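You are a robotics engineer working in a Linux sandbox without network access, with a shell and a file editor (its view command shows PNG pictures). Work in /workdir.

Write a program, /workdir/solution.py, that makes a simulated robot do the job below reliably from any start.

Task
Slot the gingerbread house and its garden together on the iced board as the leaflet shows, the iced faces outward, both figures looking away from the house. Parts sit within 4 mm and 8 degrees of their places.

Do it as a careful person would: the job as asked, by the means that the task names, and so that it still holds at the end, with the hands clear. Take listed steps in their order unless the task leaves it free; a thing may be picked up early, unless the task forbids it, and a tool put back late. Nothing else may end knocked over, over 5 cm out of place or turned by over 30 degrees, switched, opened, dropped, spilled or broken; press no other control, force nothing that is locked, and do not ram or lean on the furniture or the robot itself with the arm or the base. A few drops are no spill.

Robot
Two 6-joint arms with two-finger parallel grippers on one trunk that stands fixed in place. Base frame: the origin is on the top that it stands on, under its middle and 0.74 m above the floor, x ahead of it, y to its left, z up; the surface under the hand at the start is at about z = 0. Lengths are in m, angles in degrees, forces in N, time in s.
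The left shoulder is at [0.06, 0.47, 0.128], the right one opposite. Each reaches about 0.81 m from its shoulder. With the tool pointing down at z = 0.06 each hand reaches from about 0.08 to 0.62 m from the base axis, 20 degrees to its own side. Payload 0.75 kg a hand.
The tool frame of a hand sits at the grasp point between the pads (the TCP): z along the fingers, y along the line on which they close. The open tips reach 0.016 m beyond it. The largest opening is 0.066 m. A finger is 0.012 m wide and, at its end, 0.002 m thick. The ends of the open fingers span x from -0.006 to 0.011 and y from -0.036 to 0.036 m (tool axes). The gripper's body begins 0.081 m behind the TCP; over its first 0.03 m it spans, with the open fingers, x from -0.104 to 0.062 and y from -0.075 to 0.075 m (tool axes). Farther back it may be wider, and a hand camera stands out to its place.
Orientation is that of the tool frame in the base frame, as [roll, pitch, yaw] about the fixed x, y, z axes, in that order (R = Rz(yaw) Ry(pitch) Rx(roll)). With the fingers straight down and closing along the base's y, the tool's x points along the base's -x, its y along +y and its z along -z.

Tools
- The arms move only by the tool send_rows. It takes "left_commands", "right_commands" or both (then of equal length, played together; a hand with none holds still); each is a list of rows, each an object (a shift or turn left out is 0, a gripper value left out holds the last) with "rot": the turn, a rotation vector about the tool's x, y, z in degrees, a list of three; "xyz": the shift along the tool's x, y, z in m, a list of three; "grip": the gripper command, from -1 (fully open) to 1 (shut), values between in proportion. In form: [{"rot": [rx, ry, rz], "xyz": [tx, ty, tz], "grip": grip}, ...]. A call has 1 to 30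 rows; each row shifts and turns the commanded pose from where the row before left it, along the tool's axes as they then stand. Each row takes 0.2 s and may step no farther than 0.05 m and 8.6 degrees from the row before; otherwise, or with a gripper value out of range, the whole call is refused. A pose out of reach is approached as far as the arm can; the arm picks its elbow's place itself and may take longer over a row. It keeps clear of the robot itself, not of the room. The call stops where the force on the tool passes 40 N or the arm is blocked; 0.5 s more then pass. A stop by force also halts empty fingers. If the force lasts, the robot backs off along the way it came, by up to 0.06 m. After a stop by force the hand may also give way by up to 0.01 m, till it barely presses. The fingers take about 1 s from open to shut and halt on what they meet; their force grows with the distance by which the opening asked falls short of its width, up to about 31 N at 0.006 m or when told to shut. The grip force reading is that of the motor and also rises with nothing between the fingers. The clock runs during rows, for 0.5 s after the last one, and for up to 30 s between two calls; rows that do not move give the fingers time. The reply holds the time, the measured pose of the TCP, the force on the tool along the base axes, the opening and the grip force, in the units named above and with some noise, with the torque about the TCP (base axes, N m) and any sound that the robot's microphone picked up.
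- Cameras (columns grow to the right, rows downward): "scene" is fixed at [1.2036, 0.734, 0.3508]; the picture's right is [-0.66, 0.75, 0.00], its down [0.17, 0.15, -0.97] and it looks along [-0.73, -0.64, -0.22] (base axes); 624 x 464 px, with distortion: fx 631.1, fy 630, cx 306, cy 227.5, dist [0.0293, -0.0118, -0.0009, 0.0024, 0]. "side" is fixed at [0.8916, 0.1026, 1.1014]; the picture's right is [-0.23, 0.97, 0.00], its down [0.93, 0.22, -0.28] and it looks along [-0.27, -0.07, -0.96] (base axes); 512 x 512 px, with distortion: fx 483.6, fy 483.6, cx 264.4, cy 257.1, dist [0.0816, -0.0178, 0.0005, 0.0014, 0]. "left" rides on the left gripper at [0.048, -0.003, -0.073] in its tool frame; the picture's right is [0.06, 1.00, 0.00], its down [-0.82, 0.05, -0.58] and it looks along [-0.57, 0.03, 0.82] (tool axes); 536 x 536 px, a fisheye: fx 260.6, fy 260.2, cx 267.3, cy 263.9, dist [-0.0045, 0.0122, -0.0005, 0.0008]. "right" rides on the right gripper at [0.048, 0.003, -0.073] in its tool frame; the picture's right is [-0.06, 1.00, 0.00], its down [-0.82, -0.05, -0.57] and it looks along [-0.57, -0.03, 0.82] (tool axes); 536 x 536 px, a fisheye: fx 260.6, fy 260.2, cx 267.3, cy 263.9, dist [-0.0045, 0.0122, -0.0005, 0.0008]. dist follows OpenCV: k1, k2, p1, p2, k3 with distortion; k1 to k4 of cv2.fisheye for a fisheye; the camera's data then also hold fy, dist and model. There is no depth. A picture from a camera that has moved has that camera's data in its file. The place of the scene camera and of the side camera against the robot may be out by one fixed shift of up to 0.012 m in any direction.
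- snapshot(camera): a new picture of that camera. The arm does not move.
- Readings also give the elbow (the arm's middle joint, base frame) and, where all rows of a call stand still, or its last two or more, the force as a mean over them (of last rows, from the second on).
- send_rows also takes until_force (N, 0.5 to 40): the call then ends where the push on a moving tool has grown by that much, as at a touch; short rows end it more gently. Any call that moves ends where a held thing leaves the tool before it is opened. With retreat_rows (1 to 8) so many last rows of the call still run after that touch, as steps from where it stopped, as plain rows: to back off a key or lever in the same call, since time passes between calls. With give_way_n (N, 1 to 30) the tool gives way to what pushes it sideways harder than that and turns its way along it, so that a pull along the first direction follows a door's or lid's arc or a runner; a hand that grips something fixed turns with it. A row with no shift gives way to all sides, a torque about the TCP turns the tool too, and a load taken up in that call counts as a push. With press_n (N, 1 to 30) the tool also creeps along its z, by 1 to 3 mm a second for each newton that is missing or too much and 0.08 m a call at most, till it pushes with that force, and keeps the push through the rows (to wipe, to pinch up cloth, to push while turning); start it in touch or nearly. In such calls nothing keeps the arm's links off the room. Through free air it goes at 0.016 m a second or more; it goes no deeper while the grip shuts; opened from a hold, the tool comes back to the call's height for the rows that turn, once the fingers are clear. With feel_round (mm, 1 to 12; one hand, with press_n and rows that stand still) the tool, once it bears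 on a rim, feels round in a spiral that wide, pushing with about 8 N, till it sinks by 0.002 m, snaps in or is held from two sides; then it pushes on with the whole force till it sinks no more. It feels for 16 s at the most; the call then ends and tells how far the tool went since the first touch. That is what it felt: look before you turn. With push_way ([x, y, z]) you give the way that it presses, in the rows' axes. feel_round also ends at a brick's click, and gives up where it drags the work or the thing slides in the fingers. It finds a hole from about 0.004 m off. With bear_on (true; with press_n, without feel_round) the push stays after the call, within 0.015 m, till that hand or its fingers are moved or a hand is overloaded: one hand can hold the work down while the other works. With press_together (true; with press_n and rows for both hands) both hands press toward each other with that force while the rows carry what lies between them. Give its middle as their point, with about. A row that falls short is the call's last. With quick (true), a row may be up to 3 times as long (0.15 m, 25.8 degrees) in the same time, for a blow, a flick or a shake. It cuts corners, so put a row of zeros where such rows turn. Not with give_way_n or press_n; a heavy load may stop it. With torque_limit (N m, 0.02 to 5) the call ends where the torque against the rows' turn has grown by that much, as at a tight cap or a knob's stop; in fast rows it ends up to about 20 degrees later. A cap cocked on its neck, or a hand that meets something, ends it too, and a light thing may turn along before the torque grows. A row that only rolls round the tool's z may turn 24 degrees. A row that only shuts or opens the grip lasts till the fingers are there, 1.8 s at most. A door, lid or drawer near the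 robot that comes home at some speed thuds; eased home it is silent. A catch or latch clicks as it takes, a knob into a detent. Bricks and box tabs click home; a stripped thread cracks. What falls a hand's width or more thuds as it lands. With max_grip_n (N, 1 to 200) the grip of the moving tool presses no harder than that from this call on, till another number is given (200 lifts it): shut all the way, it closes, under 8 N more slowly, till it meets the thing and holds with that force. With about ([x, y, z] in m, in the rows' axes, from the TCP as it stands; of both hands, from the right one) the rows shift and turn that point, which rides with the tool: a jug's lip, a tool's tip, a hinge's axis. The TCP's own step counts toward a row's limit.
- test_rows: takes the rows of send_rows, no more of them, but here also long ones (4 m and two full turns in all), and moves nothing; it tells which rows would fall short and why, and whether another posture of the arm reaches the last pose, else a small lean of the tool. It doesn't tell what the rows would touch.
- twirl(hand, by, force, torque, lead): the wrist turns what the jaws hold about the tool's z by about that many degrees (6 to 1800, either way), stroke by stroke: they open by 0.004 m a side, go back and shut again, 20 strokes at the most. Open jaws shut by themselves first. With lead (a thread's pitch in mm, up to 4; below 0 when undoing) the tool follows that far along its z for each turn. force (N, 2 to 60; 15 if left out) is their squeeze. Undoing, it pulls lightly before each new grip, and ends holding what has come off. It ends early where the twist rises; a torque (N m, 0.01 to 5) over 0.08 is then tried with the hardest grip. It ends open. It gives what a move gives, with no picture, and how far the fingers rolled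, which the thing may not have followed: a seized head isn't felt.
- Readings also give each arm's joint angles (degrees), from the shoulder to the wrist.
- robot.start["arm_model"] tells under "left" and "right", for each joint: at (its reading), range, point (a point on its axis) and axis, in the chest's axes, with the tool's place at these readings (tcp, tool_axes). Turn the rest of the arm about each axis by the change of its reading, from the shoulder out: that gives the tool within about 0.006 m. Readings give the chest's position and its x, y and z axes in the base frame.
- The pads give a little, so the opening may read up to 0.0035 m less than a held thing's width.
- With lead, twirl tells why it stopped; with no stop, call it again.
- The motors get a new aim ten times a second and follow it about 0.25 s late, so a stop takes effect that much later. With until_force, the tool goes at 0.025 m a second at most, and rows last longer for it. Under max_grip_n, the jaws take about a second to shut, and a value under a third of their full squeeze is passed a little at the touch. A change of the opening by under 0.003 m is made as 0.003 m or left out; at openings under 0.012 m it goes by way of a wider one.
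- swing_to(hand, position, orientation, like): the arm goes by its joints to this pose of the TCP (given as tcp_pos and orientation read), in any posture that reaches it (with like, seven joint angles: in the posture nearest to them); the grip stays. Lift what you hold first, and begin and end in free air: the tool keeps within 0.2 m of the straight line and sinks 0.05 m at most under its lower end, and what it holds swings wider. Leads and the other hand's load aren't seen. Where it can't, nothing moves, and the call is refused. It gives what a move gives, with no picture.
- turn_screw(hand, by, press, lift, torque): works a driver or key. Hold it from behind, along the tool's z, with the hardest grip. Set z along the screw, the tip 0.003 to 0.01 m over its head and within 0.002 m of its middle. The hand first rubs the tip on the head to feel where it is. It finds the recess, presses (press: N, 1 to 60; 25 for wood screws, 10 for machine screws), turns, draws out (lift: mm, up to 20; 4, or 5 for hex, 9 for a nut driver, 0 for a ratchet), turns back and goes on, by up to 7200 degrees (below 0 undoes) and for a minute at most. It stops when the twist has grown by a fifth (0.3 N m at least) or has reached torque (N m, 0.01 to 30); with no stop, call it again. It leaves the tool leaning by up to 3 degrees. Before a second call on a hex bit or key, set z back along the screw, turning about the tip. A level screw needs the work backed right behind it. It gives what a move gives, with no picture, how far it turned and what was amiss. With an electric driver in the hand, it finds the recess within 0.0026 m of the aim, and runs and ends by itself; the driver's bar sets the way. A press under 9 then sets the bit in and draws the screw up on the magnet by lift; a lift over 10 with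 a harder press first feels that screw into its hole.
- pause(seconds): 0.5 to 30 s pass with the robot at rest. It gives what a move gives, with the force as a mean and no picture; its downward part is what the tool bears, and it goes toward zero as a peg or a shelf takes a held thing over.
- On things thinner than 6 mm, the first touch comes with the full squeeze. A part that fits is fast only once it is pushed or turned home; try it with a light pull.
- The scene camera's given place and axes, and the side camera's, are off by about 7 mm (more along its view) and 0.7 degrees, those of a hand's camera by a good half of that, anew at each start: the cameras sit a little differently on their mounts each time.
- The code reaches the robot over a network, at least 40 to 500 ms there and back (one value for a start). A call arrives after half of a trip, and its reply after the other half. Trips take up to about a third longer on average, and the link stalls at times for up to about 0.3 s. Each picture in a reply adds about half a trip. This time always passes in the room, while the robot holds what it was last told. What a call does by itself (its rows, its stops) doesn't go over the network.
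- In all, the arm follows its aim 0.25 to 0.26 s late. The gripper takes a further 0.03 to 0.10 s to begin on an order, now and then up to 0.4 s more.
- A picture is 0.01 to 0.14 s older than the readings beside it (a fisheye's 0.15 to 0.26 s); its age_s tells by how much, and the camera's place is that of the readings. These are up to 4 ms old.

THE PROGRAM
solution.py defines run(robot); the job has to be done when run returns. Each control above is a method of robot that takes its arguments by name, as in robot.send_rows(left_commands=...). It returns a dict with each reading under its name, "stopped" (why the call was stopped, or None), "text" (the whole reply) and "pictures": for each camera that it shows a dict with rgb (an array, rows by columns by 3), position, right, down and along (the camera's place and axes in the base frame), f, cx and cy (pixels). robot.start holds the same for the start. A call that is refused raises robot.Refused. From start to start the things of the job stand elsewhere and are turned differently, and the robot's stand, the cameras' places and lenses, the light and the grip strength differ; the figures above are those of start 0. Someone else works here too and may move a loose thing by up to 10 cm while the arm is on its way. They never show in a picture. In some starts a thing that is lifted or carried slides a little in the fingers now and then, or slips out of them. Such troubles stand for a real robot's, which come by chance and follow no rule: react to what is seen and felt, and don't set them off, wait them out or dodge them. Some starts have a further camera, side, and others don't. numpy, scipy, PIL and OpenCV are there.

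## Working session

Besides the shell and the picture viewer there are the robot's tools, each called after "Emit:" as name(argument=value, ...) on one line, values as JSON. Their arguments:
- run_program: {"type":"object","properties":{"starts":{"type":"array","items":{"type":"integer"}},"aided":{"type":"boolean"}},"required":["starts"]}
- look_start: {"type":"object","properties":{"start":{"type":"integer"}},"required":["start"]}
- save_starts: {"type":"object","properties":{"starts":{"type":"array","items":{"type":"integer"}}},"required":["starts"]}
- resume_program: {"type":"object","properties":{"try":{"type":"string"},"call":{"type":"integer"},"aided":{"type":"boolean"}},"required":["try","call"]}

Start 0 reads:
time_s: 0.0
left_tcp_pos: [0.3349, 0.1153, 0.2153]
left_orientation: [179.3, -0.5, -180.0]
left_contact_force: [0.4, -0.9, -0.7]
left_torque: [-0.05, -0.04, 0.0]
left_width: 0.0659
left_finger_force: 0.2
left_joint angles: [52.2, 18.7, 0.0, 67.1, 0.0, 95.0, 52.2]
left_elbow: [0.1529, 0.35, 0.393]
right_tcp_pos: [0.3331, -0.1194, 0.2379]
right_orientation: [-179.5, -0.5, -179.8]
right_contact_force: [0.8, 0.4, 0.5]
right_torque: [-0.02, -0.01, -0.01]
right_width: 0.0659
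right_finger_force: 0.1
right_joint angles: [52.0, 18.1, 0.0, 63.7, 0.2, 98.9, 51.9]
right_elbow: [0.1519, -0.352, 0.395]
chest position: [0.0, -0.0001, 0.1282]
chest axes: [[1.0, 0.0004, 0.0], [-0.0004, 1.0, 0.0], [0.0, 0.0, 1.0]]
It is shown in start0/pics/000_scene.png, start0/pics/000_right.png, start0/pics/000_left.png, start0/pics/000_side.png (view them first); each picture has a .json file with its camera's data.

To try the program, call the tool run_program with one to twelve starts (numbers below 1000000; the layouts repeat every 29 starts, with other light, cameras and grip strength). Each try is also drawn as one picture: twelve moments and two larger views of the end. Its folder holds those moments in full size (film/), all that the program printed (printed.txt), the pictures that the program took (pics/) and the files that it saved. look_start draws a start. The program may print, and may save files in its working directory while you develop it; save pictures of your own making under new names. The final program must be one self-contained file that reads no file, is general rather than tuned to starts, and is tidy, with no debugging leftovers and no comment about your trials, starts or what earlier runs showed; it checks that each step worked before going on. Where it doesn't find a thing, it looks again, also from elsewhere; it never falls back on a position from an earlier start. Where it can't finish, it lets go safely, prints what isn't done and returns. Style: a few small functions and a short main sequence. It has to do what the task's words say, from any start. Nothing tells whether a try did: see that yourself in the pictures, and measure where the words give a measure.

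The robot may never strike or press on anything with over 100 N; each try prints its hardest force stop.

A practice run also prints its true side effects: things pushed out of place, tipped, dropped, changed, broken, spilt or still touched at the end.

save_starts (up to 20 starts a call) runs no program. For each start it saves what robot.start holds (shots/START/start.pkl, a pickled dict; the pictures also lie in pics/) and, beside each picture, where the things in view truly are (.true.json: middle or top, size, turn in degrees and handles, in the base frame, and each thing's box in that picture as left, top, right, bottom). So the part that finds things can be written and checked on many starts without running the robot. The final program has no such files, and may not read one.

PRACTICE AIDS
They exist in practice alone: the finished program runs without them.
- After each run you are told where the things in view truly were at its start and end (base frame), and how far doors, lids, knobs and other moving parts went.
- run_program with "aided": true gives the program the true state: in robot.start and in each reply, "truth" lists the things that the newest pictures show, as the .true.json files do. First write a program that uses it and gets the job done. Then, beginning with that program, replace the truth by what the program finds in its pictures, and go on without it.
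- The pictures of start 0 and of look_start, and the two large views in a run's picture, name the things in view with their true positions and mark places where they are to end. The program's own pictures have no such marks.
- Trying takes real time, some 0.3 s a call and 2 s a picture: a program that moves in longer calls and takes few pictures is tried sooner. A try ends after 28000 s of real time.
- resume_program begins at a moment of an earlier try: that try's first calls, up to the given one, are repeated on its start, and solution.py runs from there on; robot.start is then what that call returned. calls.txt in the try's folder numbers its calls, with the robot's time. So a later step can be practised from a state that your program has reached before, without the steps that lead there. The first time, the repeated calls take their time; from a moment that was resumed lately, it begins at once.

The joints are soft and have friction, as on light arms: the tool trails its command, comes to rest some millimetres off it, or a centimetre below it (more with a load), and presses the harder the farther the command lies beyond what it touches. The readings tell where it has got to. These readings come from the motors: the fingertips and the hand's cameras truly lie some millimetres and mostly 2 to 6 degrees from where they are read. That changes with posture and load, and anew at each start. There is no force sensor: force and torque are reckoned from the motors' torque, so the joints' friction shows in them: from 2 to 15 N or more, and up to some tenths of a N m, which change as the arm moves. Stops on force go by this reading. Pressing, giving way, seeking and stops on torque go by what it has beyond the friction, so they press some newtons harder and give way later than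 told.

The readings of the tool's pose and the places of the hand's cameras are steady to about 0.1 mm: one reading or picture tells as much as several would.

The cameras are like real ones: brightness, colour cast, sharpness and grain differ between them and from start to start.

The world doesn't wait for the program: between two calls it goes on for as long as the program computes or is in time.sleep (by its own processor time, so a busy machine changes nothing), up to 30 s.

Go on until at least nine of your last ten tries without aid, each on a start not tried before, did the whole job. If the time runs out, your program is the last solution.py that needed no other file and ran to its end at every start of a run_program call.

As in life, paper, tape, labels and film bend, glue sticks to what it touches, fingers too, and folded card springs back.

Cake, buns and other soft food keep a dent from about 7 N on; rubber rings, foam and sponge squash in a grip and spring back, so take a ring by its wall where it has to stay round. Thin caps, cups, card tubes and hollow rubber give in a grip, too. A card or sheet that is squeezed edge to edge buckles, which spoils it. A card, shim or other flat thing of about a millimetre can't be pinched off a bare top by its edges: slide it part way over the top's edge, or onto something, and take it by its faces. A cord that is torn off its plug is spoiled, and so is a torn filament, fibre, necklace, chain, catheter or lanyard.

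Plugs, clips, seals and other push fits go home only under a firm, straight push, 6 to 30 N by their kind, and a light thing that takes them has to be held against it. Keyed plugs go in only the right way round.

```bash
cd /workdir; ls -laR . | head -60; nproc; free -g; python3 -V; python3 -c "import cv2, scipy, numpy; print(cv2.__version__, scipy.__version__, numpy.__version__)"; pip list 2>/dev/null
```

```text
.:
total 16
drwxr-xr-x  4 agent agent 4096 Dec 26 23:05 .
drwxr-xr-x 22 root  root  4096 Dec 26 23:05 ..
drwxr-xr-x  2 agent agent 4096 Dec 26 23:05 pics
drwxr-xr-x  3 agent agent 4096 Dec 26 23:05 start0

./pics:
total 8
drwxr-xr-x 2 agent agent 4096 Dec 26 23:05 .
drwxr-xr-x 4 agent agent 4096 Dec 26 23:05 ..

./start0:
total 12
drwxr-xr-x 3 agent agent 4096 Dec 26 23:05 .
drwxr-xr-x 4 agent agent 4096 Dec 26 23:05 ..
drwxr-xr-x 2 agent agent 4096 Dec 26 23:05 pics

./start0/pics:
total 1688
drwxr-xr-x 2 agent agent   4096 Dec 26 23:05 .
drwxr-xr-x 3 agent agent   4096 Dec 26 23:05 ..
-rw-r--r-- 1 agent agent    275 Jan  1  1970 000_left.json
-rw-r--r-- 1 agent agent 433232 Jan  1  1970 000_left.png
-rw-r--r-- 1 agent agent    277 Jan  1  1970 000_right.json
-rw-r--r-- 1 agent agent 416096 Jan  1  1970 000_right.png
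-rw-r--r-- 1 agent agent    274 Jan  1  1970 000_scene.json
-rw-r--r-- 1 agent agent 432045 Jan  1  1970 000_scene.png
-rw-r--r-- 1 agent agent    275 Jan  1  1970 000_side.json
-rw-r--r-- 1 agent agent 417664 Jan  1  1970 000_side.png
2
               total        used        free      shared  buff/cache   available
Mem:               3           0           3           0           0           3
Swap:              0           0           0
Python 3.13.15
4.12.0 1.16.1 2.3.5
```

View /workdir/start0/pics/000_scene.png

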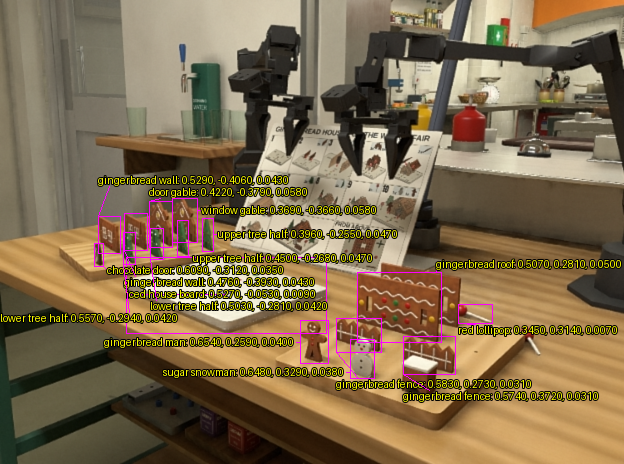

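View /workdir/start0/pics/000_side.png

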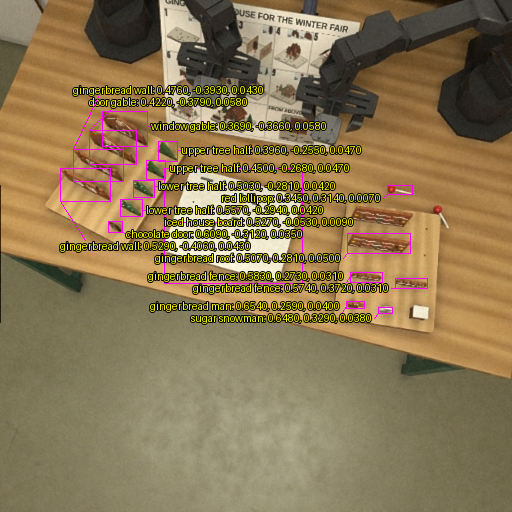

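View /workdir/start0/pics/000_left.png

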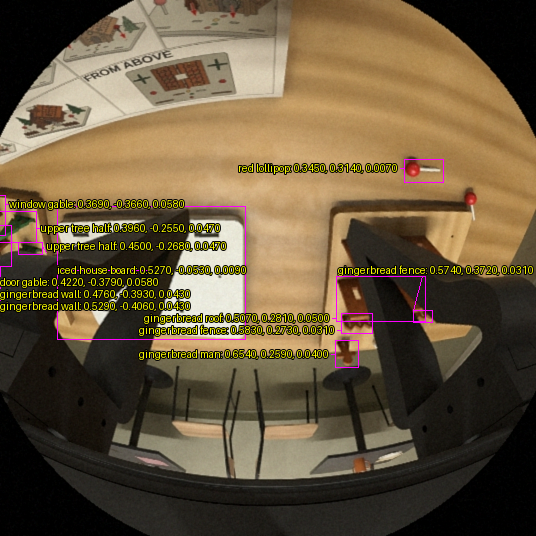

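View /workdir/start0/pics/000_right.png

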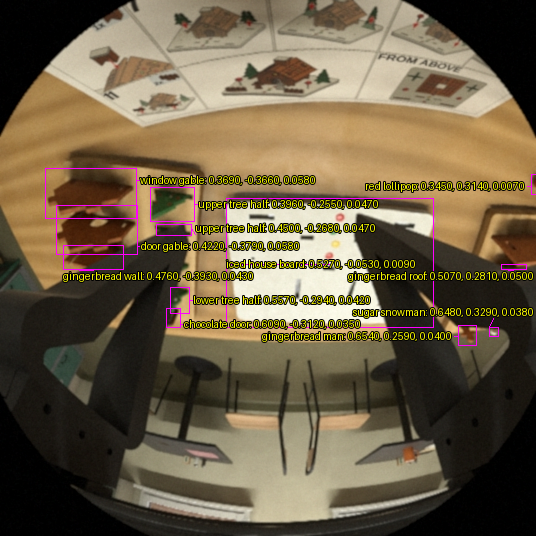

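Emit:
save_starts(starts=[0,1,2,3,4,5,6,7,8,9,10,11,12,13,14,15,16,17,18,19])

```text
shots/0: start.pkl, pics/000_scene.true.json, pics/000_right.true.json, pics/000_left.true.json, pics/000_side.true.json
shots/1: start.pkl, pics/000_scene.true.json, pics/000_right.true.json, pics/000_left.true.json, pics/000_side.true.json
shots/2: start.pkl, pics/000_scene.true.json, pics/000_right.true.json, pics/000_left.true.json, pics/000_side.true.json
shots/3: start.pkl, pics/000_scene.true.json, pics/000_right.true.json, pics/000_left.true.json, pics/000_side.true.json
shots/4: start.pkl, pics/000_scene.true.json, pics/000_right.true.json, pics/000_left.true.json, pics/000_side.true.json
shots/5: start.pkl, pics/000_scene.true.json, pics/000_right.true.json, pics/000_left.true.json, pics/000_side.true.json
shots/6: start.pkl, pics/000_scene.true.json, pics/000_right.true.json, pics/000_left.true.json, pics/000_side.true.json
shots/7: start.pkl, pics/000_scene.true.json, pics/000_right.true.json, pics/000_left.true.json, pics/000_side.true.json
shots/8: start.pkl, pics/000_scene.true.json, pics/000_right.true.json, pics/000_left.true.json, pics/000_side.true.json
shots/9: start.pkl, pics/000_scene.true.json, pics/000_right.true.json, pics/000_left.true.json, pics/000_side.true.json
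shots/10: start.pkl, pics/000_scene.true.json, pics/000_right.true.json, pics/000_left.true.json, pics/000_side.true.json
shots/11: start.pkl, pics/000_scene.true.json, pics/000_right.true.json, pics/000_left.true.json, pics/000_side.true.json
shots/12: start.pkl, pics/000_scene.true.json, pics/000_right.true.json, pics/000_left.true.json, pics/000_side.true.json
shots/13: start.pkl, pics/000_scene.true.json, pics/000_right.true.json, pics/000_left.true.json, pics/000_side.true.json
shots/14: start.pkl, pics/000_scene.true.json, pics/000_right.true.json, pics/000_left.true.json, pics/000_side.true.json
shots/15: start.pkl, pics/000_scene.true.json, pics/000_right.true.json, pics/000_left.true.json, pics/000_side.true.json
shots/16: start.pkl, pics/000_scene.true.json, pics/000_right.true.json, pics/000_left.true.json, pics/000_side.true.json
shots/17: start.pkl, pics/000_scene.true.json, pics/000_right.true.json, pics/000_left.true.json, pics/000_side.true.json
shots/18: start.pkl, pics/000_scene.true.json, pics/000_right.true.json, pics/000_left.true.json, pics/000_side.true.json
shots/19: start.pkl, pics/000_scene.true.json, pics/000_right.true.json, pics/000_left.true.json, pics/000_side.true.json
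```

```bash
cd /workdir; cat start0/pics/*.json; ls -R shots | head -40
```

```text
{"position": [0.2879, 0.1119, 0.2884], "right": [-0.0594, 0.9982, 0.0112], "down": [0.8203, 0.0424, 0.5703], "along": [0.5688, 0.0431, -0.8214], "f": 260.6, "cx": 267.3, "cy": 263.9, "fy": 260.2, "dist": [-0.0045, 0.0122, -0.0005, 0.0008], "model": "fisheye", "age_s": 0.176}{"position": [0.2861, -0.1156, 0.3109], "right": [0.057, 0.9983, -0.0095], "down": [0.8211, -0.0414, 0.5692], "along": [0.5679, -0.0402, -0.8221], "f": 260.6, "cx": 267.3, "cy": 263.9, "fy": 260.2, "dist": [-0.0045, 0.0122, -0.0005, 0.0008], "model": "fisheye", "age_s": 0.236}{"position": [1.2036, 0.734, 0.3508], "right": [-0.66, 0.7512, 0.0], "down": [0.1674, 0.1471, -0.9748], "along": [-0.7323, -0.6434, -0.2229], "f": 631.1, "cx": 306.0, "cy": 227.5, "fy": 630.0, "dist": [0.0293, -0.0118, -0.0009, 0.0024, 0], "model": "radial", "age_s": 0.094}{"position": [0.8916, 0.1026, 1.1014], "right": [-0.232, 0.9727, 0.0], "down": [0.9335, 0.2227, -0.2812], "along": [-0.2735, -0.0652, -0.9597], "f": 483.6, "cx": 264.4, "cy": 257.1, "fy": 483.6, "dist": [0.0816, -0.0178, 0.0005, 0.0014, 0], "model": "radial", "age_s": 0.064}shots:
0
1
10
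11
12
13
14
15
16
17
18
19
2
3
4
5
6
7
8
9

shots/0:
pics
start.pkl

shots/0/pics:
000_left.json
000_left.png
000_left.true.json
000_right.json
000_right.png
000_right.true.json
000_scene.json
000_scene.png
000_scene.true.json
000_side.json
000_side.png
000_side.true.json
```

Emit:
save_starts(starts=[20,21,22,23,24,25,26,27,28])

```text
shots/20: start.pkl, pics/000_scene.true.json, pics/000_right.true.json, pics/000_left.true.json, pics/000_side.true.json
shots/21: start.pkl, pics/000_scene.true.json, pics/000_right.true.json, pics/000_left.true.json, pics/000_side.true.json
shots/22: start.pkl, pics/000_scene.true.json, pics/000_right.true.json, pics/000_left.true.json, pics/000_side.true.json
shots/23: start.pkl, pics/000_scene.true.json, pics/000_right.true.json, pics/000_left.true.json, pics/000_side.true.json
shots/24: start.pkl, pics/000_scene.true.json, pics/000_right.true.json, pics/000_left.true.json, pics/000_side.true.json
shots/25: start.pkl, pics/000_scene.true.json, pics/000_right.true.json, pics/000_left.true.json, pics/000_side.true.json
shots/26: start.pkl, pics/000_scene.true.json, pics/000_right.true.json, pics/000_left.true.json, pics/000_side.true.json
shots/27: start.pkl, pics/000_scene.true.json, pics/000_right.true.json, pics/000_left.true.json, pics/000_side.true.json
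shots/28: start.pkl, pics/000_scene.true.json, pics/000_right.true.json, pics/000_left.true.json, pics/000_side.true.json
```

```bash
cd /workdir; cat shots/0/pics/000_side.true.json; python3 -c "
import pickle,pprint
d=pickle.load(open('shots/0/start.pkl','rb'))
for k,v in d.items():
    if k=='pictures':
        for c,p in v.items(): print(c,{a:(b if a!='rgb' else b.shape) for a,b in p.items()})
    else: print(k,':',v)
"
```

```text
{"time_s": 0.0, "things": [{"name": "iced house board", "centre": [0.527, -0.053, 0.009], "size": [0.28, 0.22, 0.018], "yaw": -92.0, "tilt": 0, "foot_top_z": [0.0, 0.018], "box": [164, 168, 302, 283]}, {"name": "chocolate door", "centre": [0.609, -0.312, 0.035], "size": [0.024, 0.006, 0.05], "yaw": 76.0, "tilt": 0, "foot_top_z": [0.01, 0.06], "box": [108, 221, 122, 232]}, {"name": "door gable", "centre": [0.422, -0.379, 0.058], "size": [0.112, 0.006, 0.099], "yaw": 76.0, "tilt": 0, "foot_top_z": [0.008, 0.107], "box": [89, 130, 136, 164]}, {"name": "window gable", "centre": [0.369, -0.366, 0.058], "size": [0.112, 0.006, 0.099], "yaw": 76.0, "tilt": 0, "foot_top_z": [0.008, 0.107], "box": [102, 111, 147, 146]}, {"name": "gingerbread man", "centre": [0.654, 0.259, 0.04], "size": [0.036, 0.006, 0.061], "yaw": 95.0, "tilt": 0, "foot_top_z": [0.01, 0.071], "box": [346, 301, 364, 308]}, {"name": "sugar snowman", "centre": [0.648, 0.329, 0.038], "size": [0.03, 0.006, 0.055], "yaw": 95.0, "tilt": 0, "foot_top_z": [0.01, 0.065], "box": [378, 307, 392, 313]}, {"name": "gingerbread wall", "centre": [0.476, -0.393, 0.043], "size": [0.112, 0.006, 0.066], "yaw": 76.0, "tilt": 0, "foot_top_z": [0.01, 0.076], "box": [73, 149, 123, 181]}, {"name": "lower tree half", "centre": [0.503, -0.281, 0.042], "size": [0.052, 0.006, 0.064], "yaw": 76.0, "tilt": 0,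 "foot_top_z": [0.01, 0.074], "box": [133, 180, 154, 197]}, {"name": "upper tree half", "centre": [0.45, -0.268, 0.047], "size": [0.052, 0.006, 0.078], "yaw": 76.0, "tilt": 0, "foot_top_z": [0.008, 0.086], "box": [146, 160, 165, 179]}, {"name": "gingerbread fence", "centre": [0.583, 0.273, 0.031], "size": [0.064, 0.006, 0.042], "yaw": 95.0, "tilt": 0, "foot_top_z": [0.01, 0.052], "box": [350, 272, 382, 282]}, {"name": "gingerbread wall", "centre": [0.529, -0.406, 0.043], "size": [0.112, 0.006, 0.066], "yaw": 76.0, "tilt": 0, "foot_top_z": [0.01, 0.076], "box": [60, 168, 110, 201]}, {"name": "lower tree half", "centre": [0.557, -0.294, 0.042], "size": [0.052, 0.006, 0.064], "yaw": 76.0, "tilt": 0, "foot_top_z": [0.01, 0.074], "box": [120, 199, 142, 216]}, {"name": "upper tree half", "centre": [0.396, -0.255, 0.047], "size": [0.052, 0.006, 0.078], "yaw": 76.0, "tilt": 0, "foot_top_z": [0.008, 0.086], "box": [158, 141, 177, 161]}, {"name": "gingerbread fence", "centre": [0.574, 0.372, 0.031], "size": [0.064, 0.006, 0.042], "yaw": 95.0, "tilt": 0, "foot_top_z": [0.01, 0.052], "box": [395, 278, 427, 288]}, {"name": "gingerbread roof", "centre": [0.507, 0.281, 0.05], "size": [0.124, 0.006, 0.084], "yaw": 95.0, "tilt": 0, "foot_top_z": [0.008, 0.092], "box": [347, 233, 410, 253]}, {"name": "red lollipop", "centre": [0.345, 0.314, 0.007], "size": [0.02, 0.02, 0.06], "yaw": 6.0, "tilt": 81, "foot_top_z": [-0.01, 0.023], "box": [387, 185, 412, 194]}]}stopped : None
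text : time_s: 0.0
left_tcp_pos: [0.3349, 0.1153, 0.2153]
left_orientation: [179.3, -0.5, -180.0]
left_contact_force: [0.4, -0.9, -0.7]
left_torque: [-0.05, -0.04, 0.0]
left_width: 0.0659
left_finger_force: 0.2
left_joint angles: [52.2, 18.7, 0.0, 67.1, 0.0, 95.0, 52.2]
left_elbow: [0.1529, 0.35, 0.393]
right_tcp_pos: [0.3331, -0.1194, 0.2379]
right_orientation: [-179.5, -0.5, -179.8]
right_contact_force: [0.8, 0.4, 0.5]
right_torque: [-0.02, -0.01, -0.01]
right_width: 0.0659
right_finger_force: 0.1
right_joint angles: [52.0, 18.1, 0.0, 63.7, 0.2, 98.9, 51.9]
right_elbow: [0.1519, -0.352, 0.395]
chest position: [0.0, -0.0001, 0.1282]
chest axes: [[1.0, 0.0004, 0.0], [-0.0004, 1.0, 0.0], [0.0, 0.0, 1.0]]
time_s : 0.0
left_tcp_pos : [0.3349, 0.1153, 0.2153]
left_orientation : [179.3, -0.5, -180.0]
left_contact_force : [0.4, -0.9, -0.7]
left_torque : [-0.05, -0.04, 0.0]
left_width : 0.0659
left_finger_force : 0.2
left_joint angles : [52.2, 18.7, 0.0, 67.1, 0.0, 95.0, 52.2]
left_elbow : [0.1529, 0.35, 0.393]
right_tcp_pos : [0.3331, -0.1194, 0.2379]
right_orientation : [-179.5, -0.5, -179.8]
right_contact_force : [0.8, 0.4, 0.5]
right_torque : [-0.02, -0.01, -0.01]
right_width : 0.0659
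right_finger_force : 0.1
right_joint angles : [52.0, 18.1, 0.0, 63.7, 0.2, 98.9, 51.9]
right_elbow : [0.1519, -0.352, 0.395]
chest position : [0.0, -0.0001, 0.1282]
chest axes : [[1.0, 0.0004, 0.0], [-0.0004, 1.0, 0.0], [0.0, 0.0, 1.0]]
scene {'position': array([1.2036, 0.734 , 0.3508]), 'right': array([-0.66  ,  0.7512,  0.    ]), 'down': array([ 0.1674,  0.1471, -0.9748]), 'along': array([-0.7323, -0.6434, -0.2229]), 'f': 631.1, 'cx': 306.0, 'cy': 227.5, 'fy': 630.0, 'dist': array([ 0.0293, -0.0118, -0.0009,  0.0024,  0.    ]), 'model': 'radial', 'age_s': 0.094, 'rgb': (464, 624, 3)}
right {'position': array([ 0.2861, -0.1156,  0.3109]), 'right': array([ 0.057 ,  0.9983, -0.0095]), 'down': array([ 0.8211, -0.0414,  0.5692]), 'along': array([ 0.5679, -0.0402, -0.8221]), 'f': 260.6, 'cx': 267.3, 'cy': 263.9, 'fy': 260.2, 'dist': array([-0.0045,  0.0122, -0.0005,  0.0008]), 'model': 'fisheye', 'age_s': 0.236, 'rgb': (536, 536, 3)}
left {'position': array([0.2879, 0.1119, 0.2884]), 'right': array([-0.0594,  0.9982,  0.0112]), 'down': array([0.8203, 0.0424, 0.5703]), 'along': array([ 0.5688,  0.0431, -0.8214]), 'f': 260.6, 'cx': 267.3, 'cy': 263.9, 'fy': 260.2, 'dist': array([-0.0045,  0.0122, -0.0005,  0.0008]), 'model': 'fisheye', 'age_s': 0.176, 'rgb': (536, 536, 3)}
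side {'position': array([0.8916, 0.1026, 1.1014]), 'right': array([-0.232 ,  0.9727,  0.    ]), 'down': array([ 0.9335,  0.2227, -0.2812]), 'along': array([-0.2735, -0.0652, -0.9597]), 'f': 483.6, 'cx': 264.4, 'cy': 257.1, 'fy': 483.6, 'dist': array([ 0.0816, -0.0178,  0.0005,  0.0014,  0.    ]), 'model': 'radial', 'age_s': 0.064, 'rgb': (512, 512, 3)}
arm_model : {'left': {'at': [52.24, 18.67, 0.0, 67.15, -0.02, 95.02, 52.15], 'range': [[-175.0, 175.0], [-104.0, 70.0], [0.0, 0.0], [2.0, 178.0], [-175.0, 175.0], [-105.0, 126.0], [-175.0, 175.0]], 'point': [[0.06, 0.47, -0.048], [0.06, 0.47, 0.0], [0.06, 0.47, 0.0], [0.1533, 0.3495, 0.2652], [0.2755, 0.1918, 0.2798], [0.3365, 0.1129, 0.2871], [0.3356, 0.1141, 0.1823]], 'axis': [[0.0, 0.0, -1.0], [0.7906, 0.6123, 0.0], [0.0, 0.0, 0.0], [0.7906, 0.6123, 0.0], [-0.6107, 0.7885, -0.0729], [0.7906, 0.6123, 0.0004], [0.0086, -0.0119, 0.9999]], 'slides': [False, False, False, False, False, False, False], 'tcp': [0.3349, 0.1153, 0.0873], 'tool_axes': [[-1.0, 0.0007, 0.0079], [0.0008, 0.9999, 0.0118], [-0.0078, 0.0119, -0.9999]]}, 'right': {'at': [52.01, 18.08, 0.0, 63.7, 0.15, 98.91, 51.86], 'range': [[-175.0, 175.0], [-104.0, 70.0], [0.0, 0.0], [2.0, 178.0], [-175.0, 175.0], [-105.0, 126.0], [-175.0, 175.0]], 'point': [[0.06, -0.47, -0.048], [0.06, -0.47, 0.0], [0.06, -0.47, 0.0], [0.1522, -0.352, 0.2667], [0.274, -0.196, 0.2953], [0.3349, -0.118, 0.3096], [0.3339, -0.1188, 0.2049]], 'axis': [[0.0, 0.0, 1.0], [-0.7882, 0.6155, 0.0], [0.0, 0.0, 0.0], [-0.7882, 0.6155, 0.0], [0.6091, 0.7801, 0.143], [-0.7884, 0.6152, 0.0026], [-0.0095, -0.0079, -0.9999]], 'slides': [False, False, False, False, False, False, False], 'tcp': [0.3331, -0.1195, 0.1099], 'tool_axes': [[-1.0, -0.0023, 0.0087], [-0.0023, 1.0, -0.0079], [-0.0087, -0.0079,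 -0.9999]]}}
```

```bash
cd /workdir; mkdir -p w; python3 -c "
import cv2,numpy as np
for c in ['scene','side','left','right']:
    im=cv2.imread(f'shots/0/pics/000_{c}.png')
    cv2.imwrite(f'w/{c}.png',cv2.resize(im,None,fx=2.5,fy=2.5,interpolation=cv2.INTER_CUBIC))
"
python3 - <<'E'
import json,glob
for s in range(29):
    T={}
    for f in glob.glob(f'/workdir/shots/{s}/pics/*.true.json'):
        for t in json.load(open(f))['things']:
            T[(t['name'],tuple(t['centre']))]=t
    print('---',s,len(T))
    if s<4:
        for k,t in sorted(T.items()): print('  ',{a:b for a,b in t.items() if a!='box'})
E
```

```text
--- 0 16
   {'name': 'chocolate door', 'centre': [0.609, -0.312, 0.035], 'size': [0.024, 0.006, 0.05], 'yaw': 76.0, 'tilt': 0, 'foot_top_z': [0.01, 0.06]}
   {'name': 'door gable', 'centre': [0.422, -0.379, 0.058], 'size': [0.112, 0.006, 0.099], 'yaw': 76.0, 'tilt': 0, 'foot_top_z': [0.008, 0.107]}
   {'name': 'gingerbread fence', 'centre': [0.574, 0.372, 0.031], 'size': [0.064, 0.006, 0.042], 'yaw': 95.0, 'tilt': 0, 'foot_top_z': [0.01, 0.052]}
   {'name': 'gingerbread fence', 'centre': [0.583, 0.273, 0.031], 'size': [0.064, 0.006, 0.042], 'yaw': 95.0, 'tilt': 0, 'foot_top_z': [0.01, 0.052]}
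   {'name': 'gingerbread man', 'centre': [0.654, 0.259, 0.04], 'size': [0.036, 0.006, 0.061], 'yaw': 95.0, 'tilt': 0, 'foot_top_z': [0.01, 0.071]}
   {'name': 'gingerbread roof', 'centre': [0.507, 0.281, 0.05], 'size': [0.124, 0.006, 0.084], 'yaw': 95.0, 'tilt': 0, 'foot_top_z': [0.008, 0.092]}
   {'name': 'gingerbread wall', 'centre': [0.476, -0.393, 0.043], 'size': [0.112, 0.006, 0.066], 'yaw': 76.0, 'tilt': 0, 'foot_top_z': [0.01, 0.076]}
   {'name': 'gingerbread wall', 'centre': [0.529, -0.406, 0.043], 'size': [0.112, 0.006, 0.066], 'yaw': 76.0, 'tilt': 0, 'foot_top_z': [0.01, 0.076]}
   {'name': 'iced house board', 'centre': [0.527, -0.053, 0.009], 'size': [0.28, 0.22, 0.018], 'yaw': -92.0, 'tilt': 0, 'foot_top_z': [0.0, 0.018]}
   {'name': 'lower tree half', 'centre': [0.503, -0.281, 0.042], 'size': [0.052, 0.006, 0.064], 'yaw': 76.0, 'tilt': 0, 'foot_top_z': [0.01, 0.074]}
   {'name': 'lower tree half', 'centre': [0.557, -0.294, 0.042], 'size': [0.052, 0.006, 0.064], 'yaw': 76.0, 'tilt': 0, 'foot_top_z': [0.01, 0.074]}
   {'name': 'red lollipop', 'centre': [0.345, 0.314, 0.007], 'size': [0.02, 0.02, 0.06], 'yaw': 6.0, 'tilt': 81, 'foot_top_z': [-0.01, 0.023]}
   {'name': 'sugar snowman', 'centre': [0.648, 0.329, 0.038], 'size': [0.03, 0.006, 0.055], 'yaw': 95.0, 'tilt': 0, 'foot_top_z': [0.01, 0.065]}
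   {'name': 'upper tree half', 'centre': [0.396, -0.255, 0.047], 'size': [0.052, 0.006, 0.078], 'yaw': 76.0, 'tilt': 0, 'foot_top_z': [0.008, 0.086]}
   {'name': 'upper tree half', 'centre': [0.45, -0.268, 0.047], 'size': [0.052, 0.006, 0.078], 'yaw': 76.0, 'tilt': 0, 'foot_top_z': [0.008, 0.086]}
   {'name': 'window gable', 'centre': [0.369, -0.366, 0.058], 'size': [0.112, 0.006, 0.099], 'yaw': 76.0, 'tilt': 0, 'foot_top_z': [0.008, 0.107]}
--- 1 16
   {'name': 'chocolate door', 'centre': [0.581, -0.2, 0.035], 'size': [0.024, 0.006, 0.05], 'yaw': 89.0, 'tilt': 0, 'foot_top_z': [0.01, 0.06]}
   {'name': 'door gable', 'centre': [0.414, -0.307, 0.058], 'size': [0.112, 0.006, 0.099], 'yaw': 89.0, 'tilt': 0, 'foot_top_z': [0.008, 0.107]}
   {'name': 'gingerbread fence', 'centre': [0.542, 0.306, 0.031], 'size': [0.064, 0.006, 0.042], 'yaw': 78.0, 'tilt': 0, 'foot_top_z': [0.01, 0.052]}
   {'name': 'gingerbread fence', 'centre': [0.563, 0.404, 0.031], 'size': [0.064, 0.006, 0.042], 'yaw': 78.0, 'tilt': 0, 'foot_top_z': [0.01, 0.052]}
   {'name': 'gingerbread man', 'centre': [0.607, 0.273, 0.04], 'size': [0.036, 0.006, 0.061], 'yaw': 78.0, 'tilt': 0, 'foot_top_z': [0.01, 0.071]}
   {'name': 'gingerbread roof', 'centre': [0.472, 0.336, 0.05], 'size': [0.124, 0.006, 0.084], 'yaw': 78.0, 'tilt': 0, 'foot_top_z': [0.008, 0.092]}
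   {'name': 'gingerbread wall', 'centre': [0.469, -0.308, 0.043], 'size': [0.112, 0.006, 0.066], 'yaw': 89.0, 'tilt': 0, 'foot_top_z': [0.01, 0.076]}
   {'name': 'gingerbread wall', 'centre': [0.524, -0.309, 0.043], 'size': [0.112, 0.006, 0.066], 'yaw': 89.0, 'tilt': 0, 'foot_top_z': [0.01, 0.076]}
   {'name': 'iced house board', 'centre': [0.54, 0.036, 0.009], 'size': [0.28, 0.22, 0.018], 'yaw': -100.0, 'tilt': 0, 'foot_top_z': [0.0, 0.018]}
   {'name': 'lower tree half', 'centre': [0.471, -0.193, 0.042], 'size': [0.052, 0.006, 0.064], 'yaw': 89.0, 'tilt': 0, 'foot_top_z': [0.01, 0.074]}
   {'name': 'lower tree half', 'centre': [0.526, -0.194, 0.042], 'size': [0.052, 0.006, 0.064], 'yaw': 89.0, 'tilt': 0, 'foot_top_z': [0.01, 0.074]}
   {'name': 'red lollipop', 'centre': [0.658, 0.239, 0.007], 'size': [0.02, 0.02, 0.06], 'yaw': 59.0, 'tilt': 81, 'foot_top_z': [-0.012, 0.025]}
   {'name': 'sugar snowman', 'centre': [0.621, 0.341, 0.038], 'size': [0.03, 0.006, 0.055], 'yaw': 78.0, 'tilt': 0, 'foot_top_z': [0.01, 0.065]}
   {'name': 'upper tree half', 'centre': [0.361, -0.191, 0.047], 'size': [0.052, 0.006, 0.078], 'yaw': 89.0, 'tilt': 0, 'foot_top_z': [0.008, 0.086]}
   {'name': 'upper tree half', 'centre': [0.416, -0.192, 0.047], 'size': [0.052, 0.006, 0.078], 'yaw': 89.0, 'tilt': 0, 'foot_top_z': [0.008, 0.086]}
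   {'name': 'window gable', 'centre': [0.359, -0.306, 0.058], 'size': [0.112, 0.006, 0.099], 'yaw': 89.0, 'tilt': 0, 'foot_top_z': [0.008, 0.107]}
--- 2 16
   {'name': 'chocolate door', 'centre': [0.592, -0.161, 0.035], 'size': [0.024, 0.006, 0.05], 'yaw': 98.0, 'tilt': 0, 'foot_top_z': [0.01, 0.06]}
   {'name': 'door gable', 'centre': [0.443, -0.292, 0.058], 'size': [0.112, 0.006, 0.099], 'yaw': 98.0, 'tilt': 0, 'foot_top_z': [0.008, 0.107]}
   {'name': 'gingerbread fence', 'centre': [0.577, 0.325, 0.031], 'size': [0.064, 0.006, 0.042], 'yaw': 80.0, 'tilt': 0, 'foot_top_z': [0.01, 0.052]}
   {'name': 'gingerbread fence', 'centre': [0.594, 0.424, 0.031], 'size': [0.064, 0.006, 0.042], 'yaw': 80.0, 'tilt': 0, 'foot_top_z': [0.01, 0.052]}
   {'name': 'gingerbread man', 'centre': [0.643, 0.294, 0.04], 'size': [0.036, 0.006, 0.061], 'yaw': 80.0, 'tilt': 0, 'foot_top_z': [0.01, 0.071]}
   {'name': 'gingerbread roof', 'centre': [0.506, 0.353, 0.05], 'size': [0.124, 0.006, 0.084], 'yaw': 80.0, 'tilt': 0, 'foot_top_z': [0.008, 0.092]}
   {'name': 'gingerbread wall', 'centre': [0.497, -0.285, 0.043], 'size': [0.112, 0.006, 0.066], 'yaw': 98.0, 'tilt': 0, 'foot_top_z': [0.01, 0.076]}
   {'name': 'gingerbread wall', 'centre': [0.552, -0.278, 0.043], 'size': [0.112, 0.006, 0.066], 'yaw': 98.0, 'tilt': 0, 'foot_top_z': [0.01, 0.076]}
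   {'name': 'iced house board', 'centre': [0.525, 0.064, 0.009], 'size': [0.28, 0.22, 0.018], 'yaw': 88.0, 'tilt': 0, 'foot_top_z': [0.0, 0.018]}
   {'name': 'lower tree half', 'centre': [0.482, -0.171, 0.042], 'size': [0.052, 0.006, 0.064], 'yaw': 98.0, 'tilt': 0, 'foot_top_z': [0.01, 0.074]}
   {'name': 'lower tree half', 'centre': [0.536, -0.164, 0.042], 'size': [0.052, 0.006, 0.064], 'yaw': 98.0, 'tilt': 0, 'foot_top_z': [0.01, 0.074]}
   {'name': 'red lollipop', 'centre': [0.647, 0.487, 0.006], 'size': [0.02, 0.02, 0.06], 'yaw': 89.0, 'tilt': 81, 'foot_top_z': [-0.012, 0.025]}
   {'name': 'sugar snowman', 'centre': [0.655, 0.363, 0.038], 'size': [0.03, 0.006, 0.055], 'yaw': 80.0, 'tilt': 0, 'foot_top_z': [0.01, 0.065]}
   {'name': 'upper tree half', 'centre': [0.373, -0.185, 0.047], 'size': [0.052, 0.006, 0.078], 'yaw': 98.0, 'tilt': 0, 'foot_top_z': [0.008, 0.086]}
   {'name': 'upper tree half', 'centre': [0.427, -0.178, 0.047], 'size': [0.052, 0.006, 0.078], 'yaw': 98.0, 'tilt': 0, 'foot_top_z': [0.008, 0.086]}
   {'name': 'window gable', 'centre': [0.388, -0.299, 0.058], 'size': [0.112, 0.006, 0.099], 'yaw': 98.0, 'tilt': 0, 'foot_top_z': [0.008, 0.107]}
--- 3 16
   {'name': 'chocolate door', 'centre': [0.546, -0.223, 0.035], 'size': [0.024, 0.006, 0.05], 'yaw': 90.0, 'tilt': 0, 'foot_top_z': [0.01, 0.06]}
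   {'name': 'door gable', 'centre': [0.38, -0.333, 0.058], 'size': [0.112, 0.006, 0.099], 'yaw': 90.0, 'tilt': 0, 'foot_top_z': [0.008, 0.107]}
   {'name': 'gingerbread fence', 'centre': [0.492, 0.303, 0.031], 'size': [0.064, 0.006, 0.042], 'yaw': 82.0, 'tilt': 0, 'foot_top_z': [0.01, 0.052]}
   {'name': 'gingerbread fence', 'centre': [0.505, 0.402, 0.031], 'size': [0.064, 0.006, 0.042], 'yaw': 82.0, 'tilt': 0, 'foot_top_z': [0.01, 0.052]}
   {'name': 'gingerbread man', 'centre': [0.559, 0.274, 0.04], 'size': [0.036, 0.006, 0.061], 'yaw': 82.0, 'tilt': 0, 'foot_top_z': [0.01, 0.071]}
   {'name': 'gingerbread roof', 'centre': [0.42, 0.328, 0.05], 'size': [0.124, 0.006, 0.084], 'yaw': 82.0, 'tilt': 0, 'foot_top_z': [0.008, 0.092]}
   {'name': 'gingerbread wall', 'centre': [0.435, -0.333, 0.043], 'size': [0.112, 0.006, 0.066], 'yaw': 90.0, 'tilt': 0, 'foot_top_z': [0.01, 0.076]}
   {'name': 'gingerbread wall', 'centre': [0.49, -0.333, 0.043], 'size': [0.112, 0.006, 0.066], 'yaw': 90.0, 'tilt': 0, 'foot_top_z': [0.01, 0.076]}
   {'name': 'iced house board', 'centre': [0.473, 0.002, 0.009], 'size': [0.28, 0.22, 0.018], 'yaw': 165.0, 'tilt': 0, 'foot_top_z': [0.0, 0.018]}
   {'name': 'lower tree half', 'centre': [0.436, -0.218, 0.042], 'size': [0.052, 0.006, 0.064], 'yaw': 90.0, 'tilt': 0, 'foot_top_z': [0.01, 0.074]}
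   {'name': 'lower tree half', 'centre': [0.491, -0.218, 0.042], 'size': [0.052, 0.006, 0.064], 'yaw': 90.0, 'tilt': 0, 'foot_top_z': [0.01, 0.074]}
   {'name': 'red lollipop', 'centre': [0.301, 0.259, 0.007], 'size': [0.02, 0.02, 0.06], 'yaw': -173.0, 'tilt': 81, 'foot_top_z': [-0.012, 0.025]}
   {'name': 'sugar snowman', 'centre': [0.568, 0.343, 0.038], 'size': [0.03, 0.006, 0.055], 'yaw': 82.0, 'tilt': 0, 'foot_top_z': [0.01, 0.065]}
   {'name': 'upper tree half', 'centre': [0.326, -0.218, 0.047], 'size': [0.052, 0.006, 0.078], 'yaw': 90.0, 'tilt': 0, 'foot_top_z': [0.008, 0.086]}
   {'name': 'upper tree half', 'centre': [0.381, -0.218, 0.047], 'size': [0.052, 0.006, 0.078], 'yaw': 90.0, 'tilt': 0, 'foot_top_z': [0.008, 0.086]}
   {'name': 'window gable', 'centre': [0.325, -0.333, 0.058], 'size': [0.112, 0.006, 0.099], 'yaw': 90.0, 'tilt': 0, 'foot_top_z': [0.008, 0.107]}
--- 4 16
--- 5 16
--- 6 16
--- 7 16
--- 8 16
--- 9 16
--- 10 16
--- 11 16
--- 12 16
--- 13 16
--- 14 16
--- 15 16
--- 16 16
--- 17 16
--- 18 16
--- 19 16
--- 20 16
--- 21 16
--- 22 16
--- 23 16
--- 24 16
--- 25 16
--- 26 16
--- 27 16
--- 28 16
```

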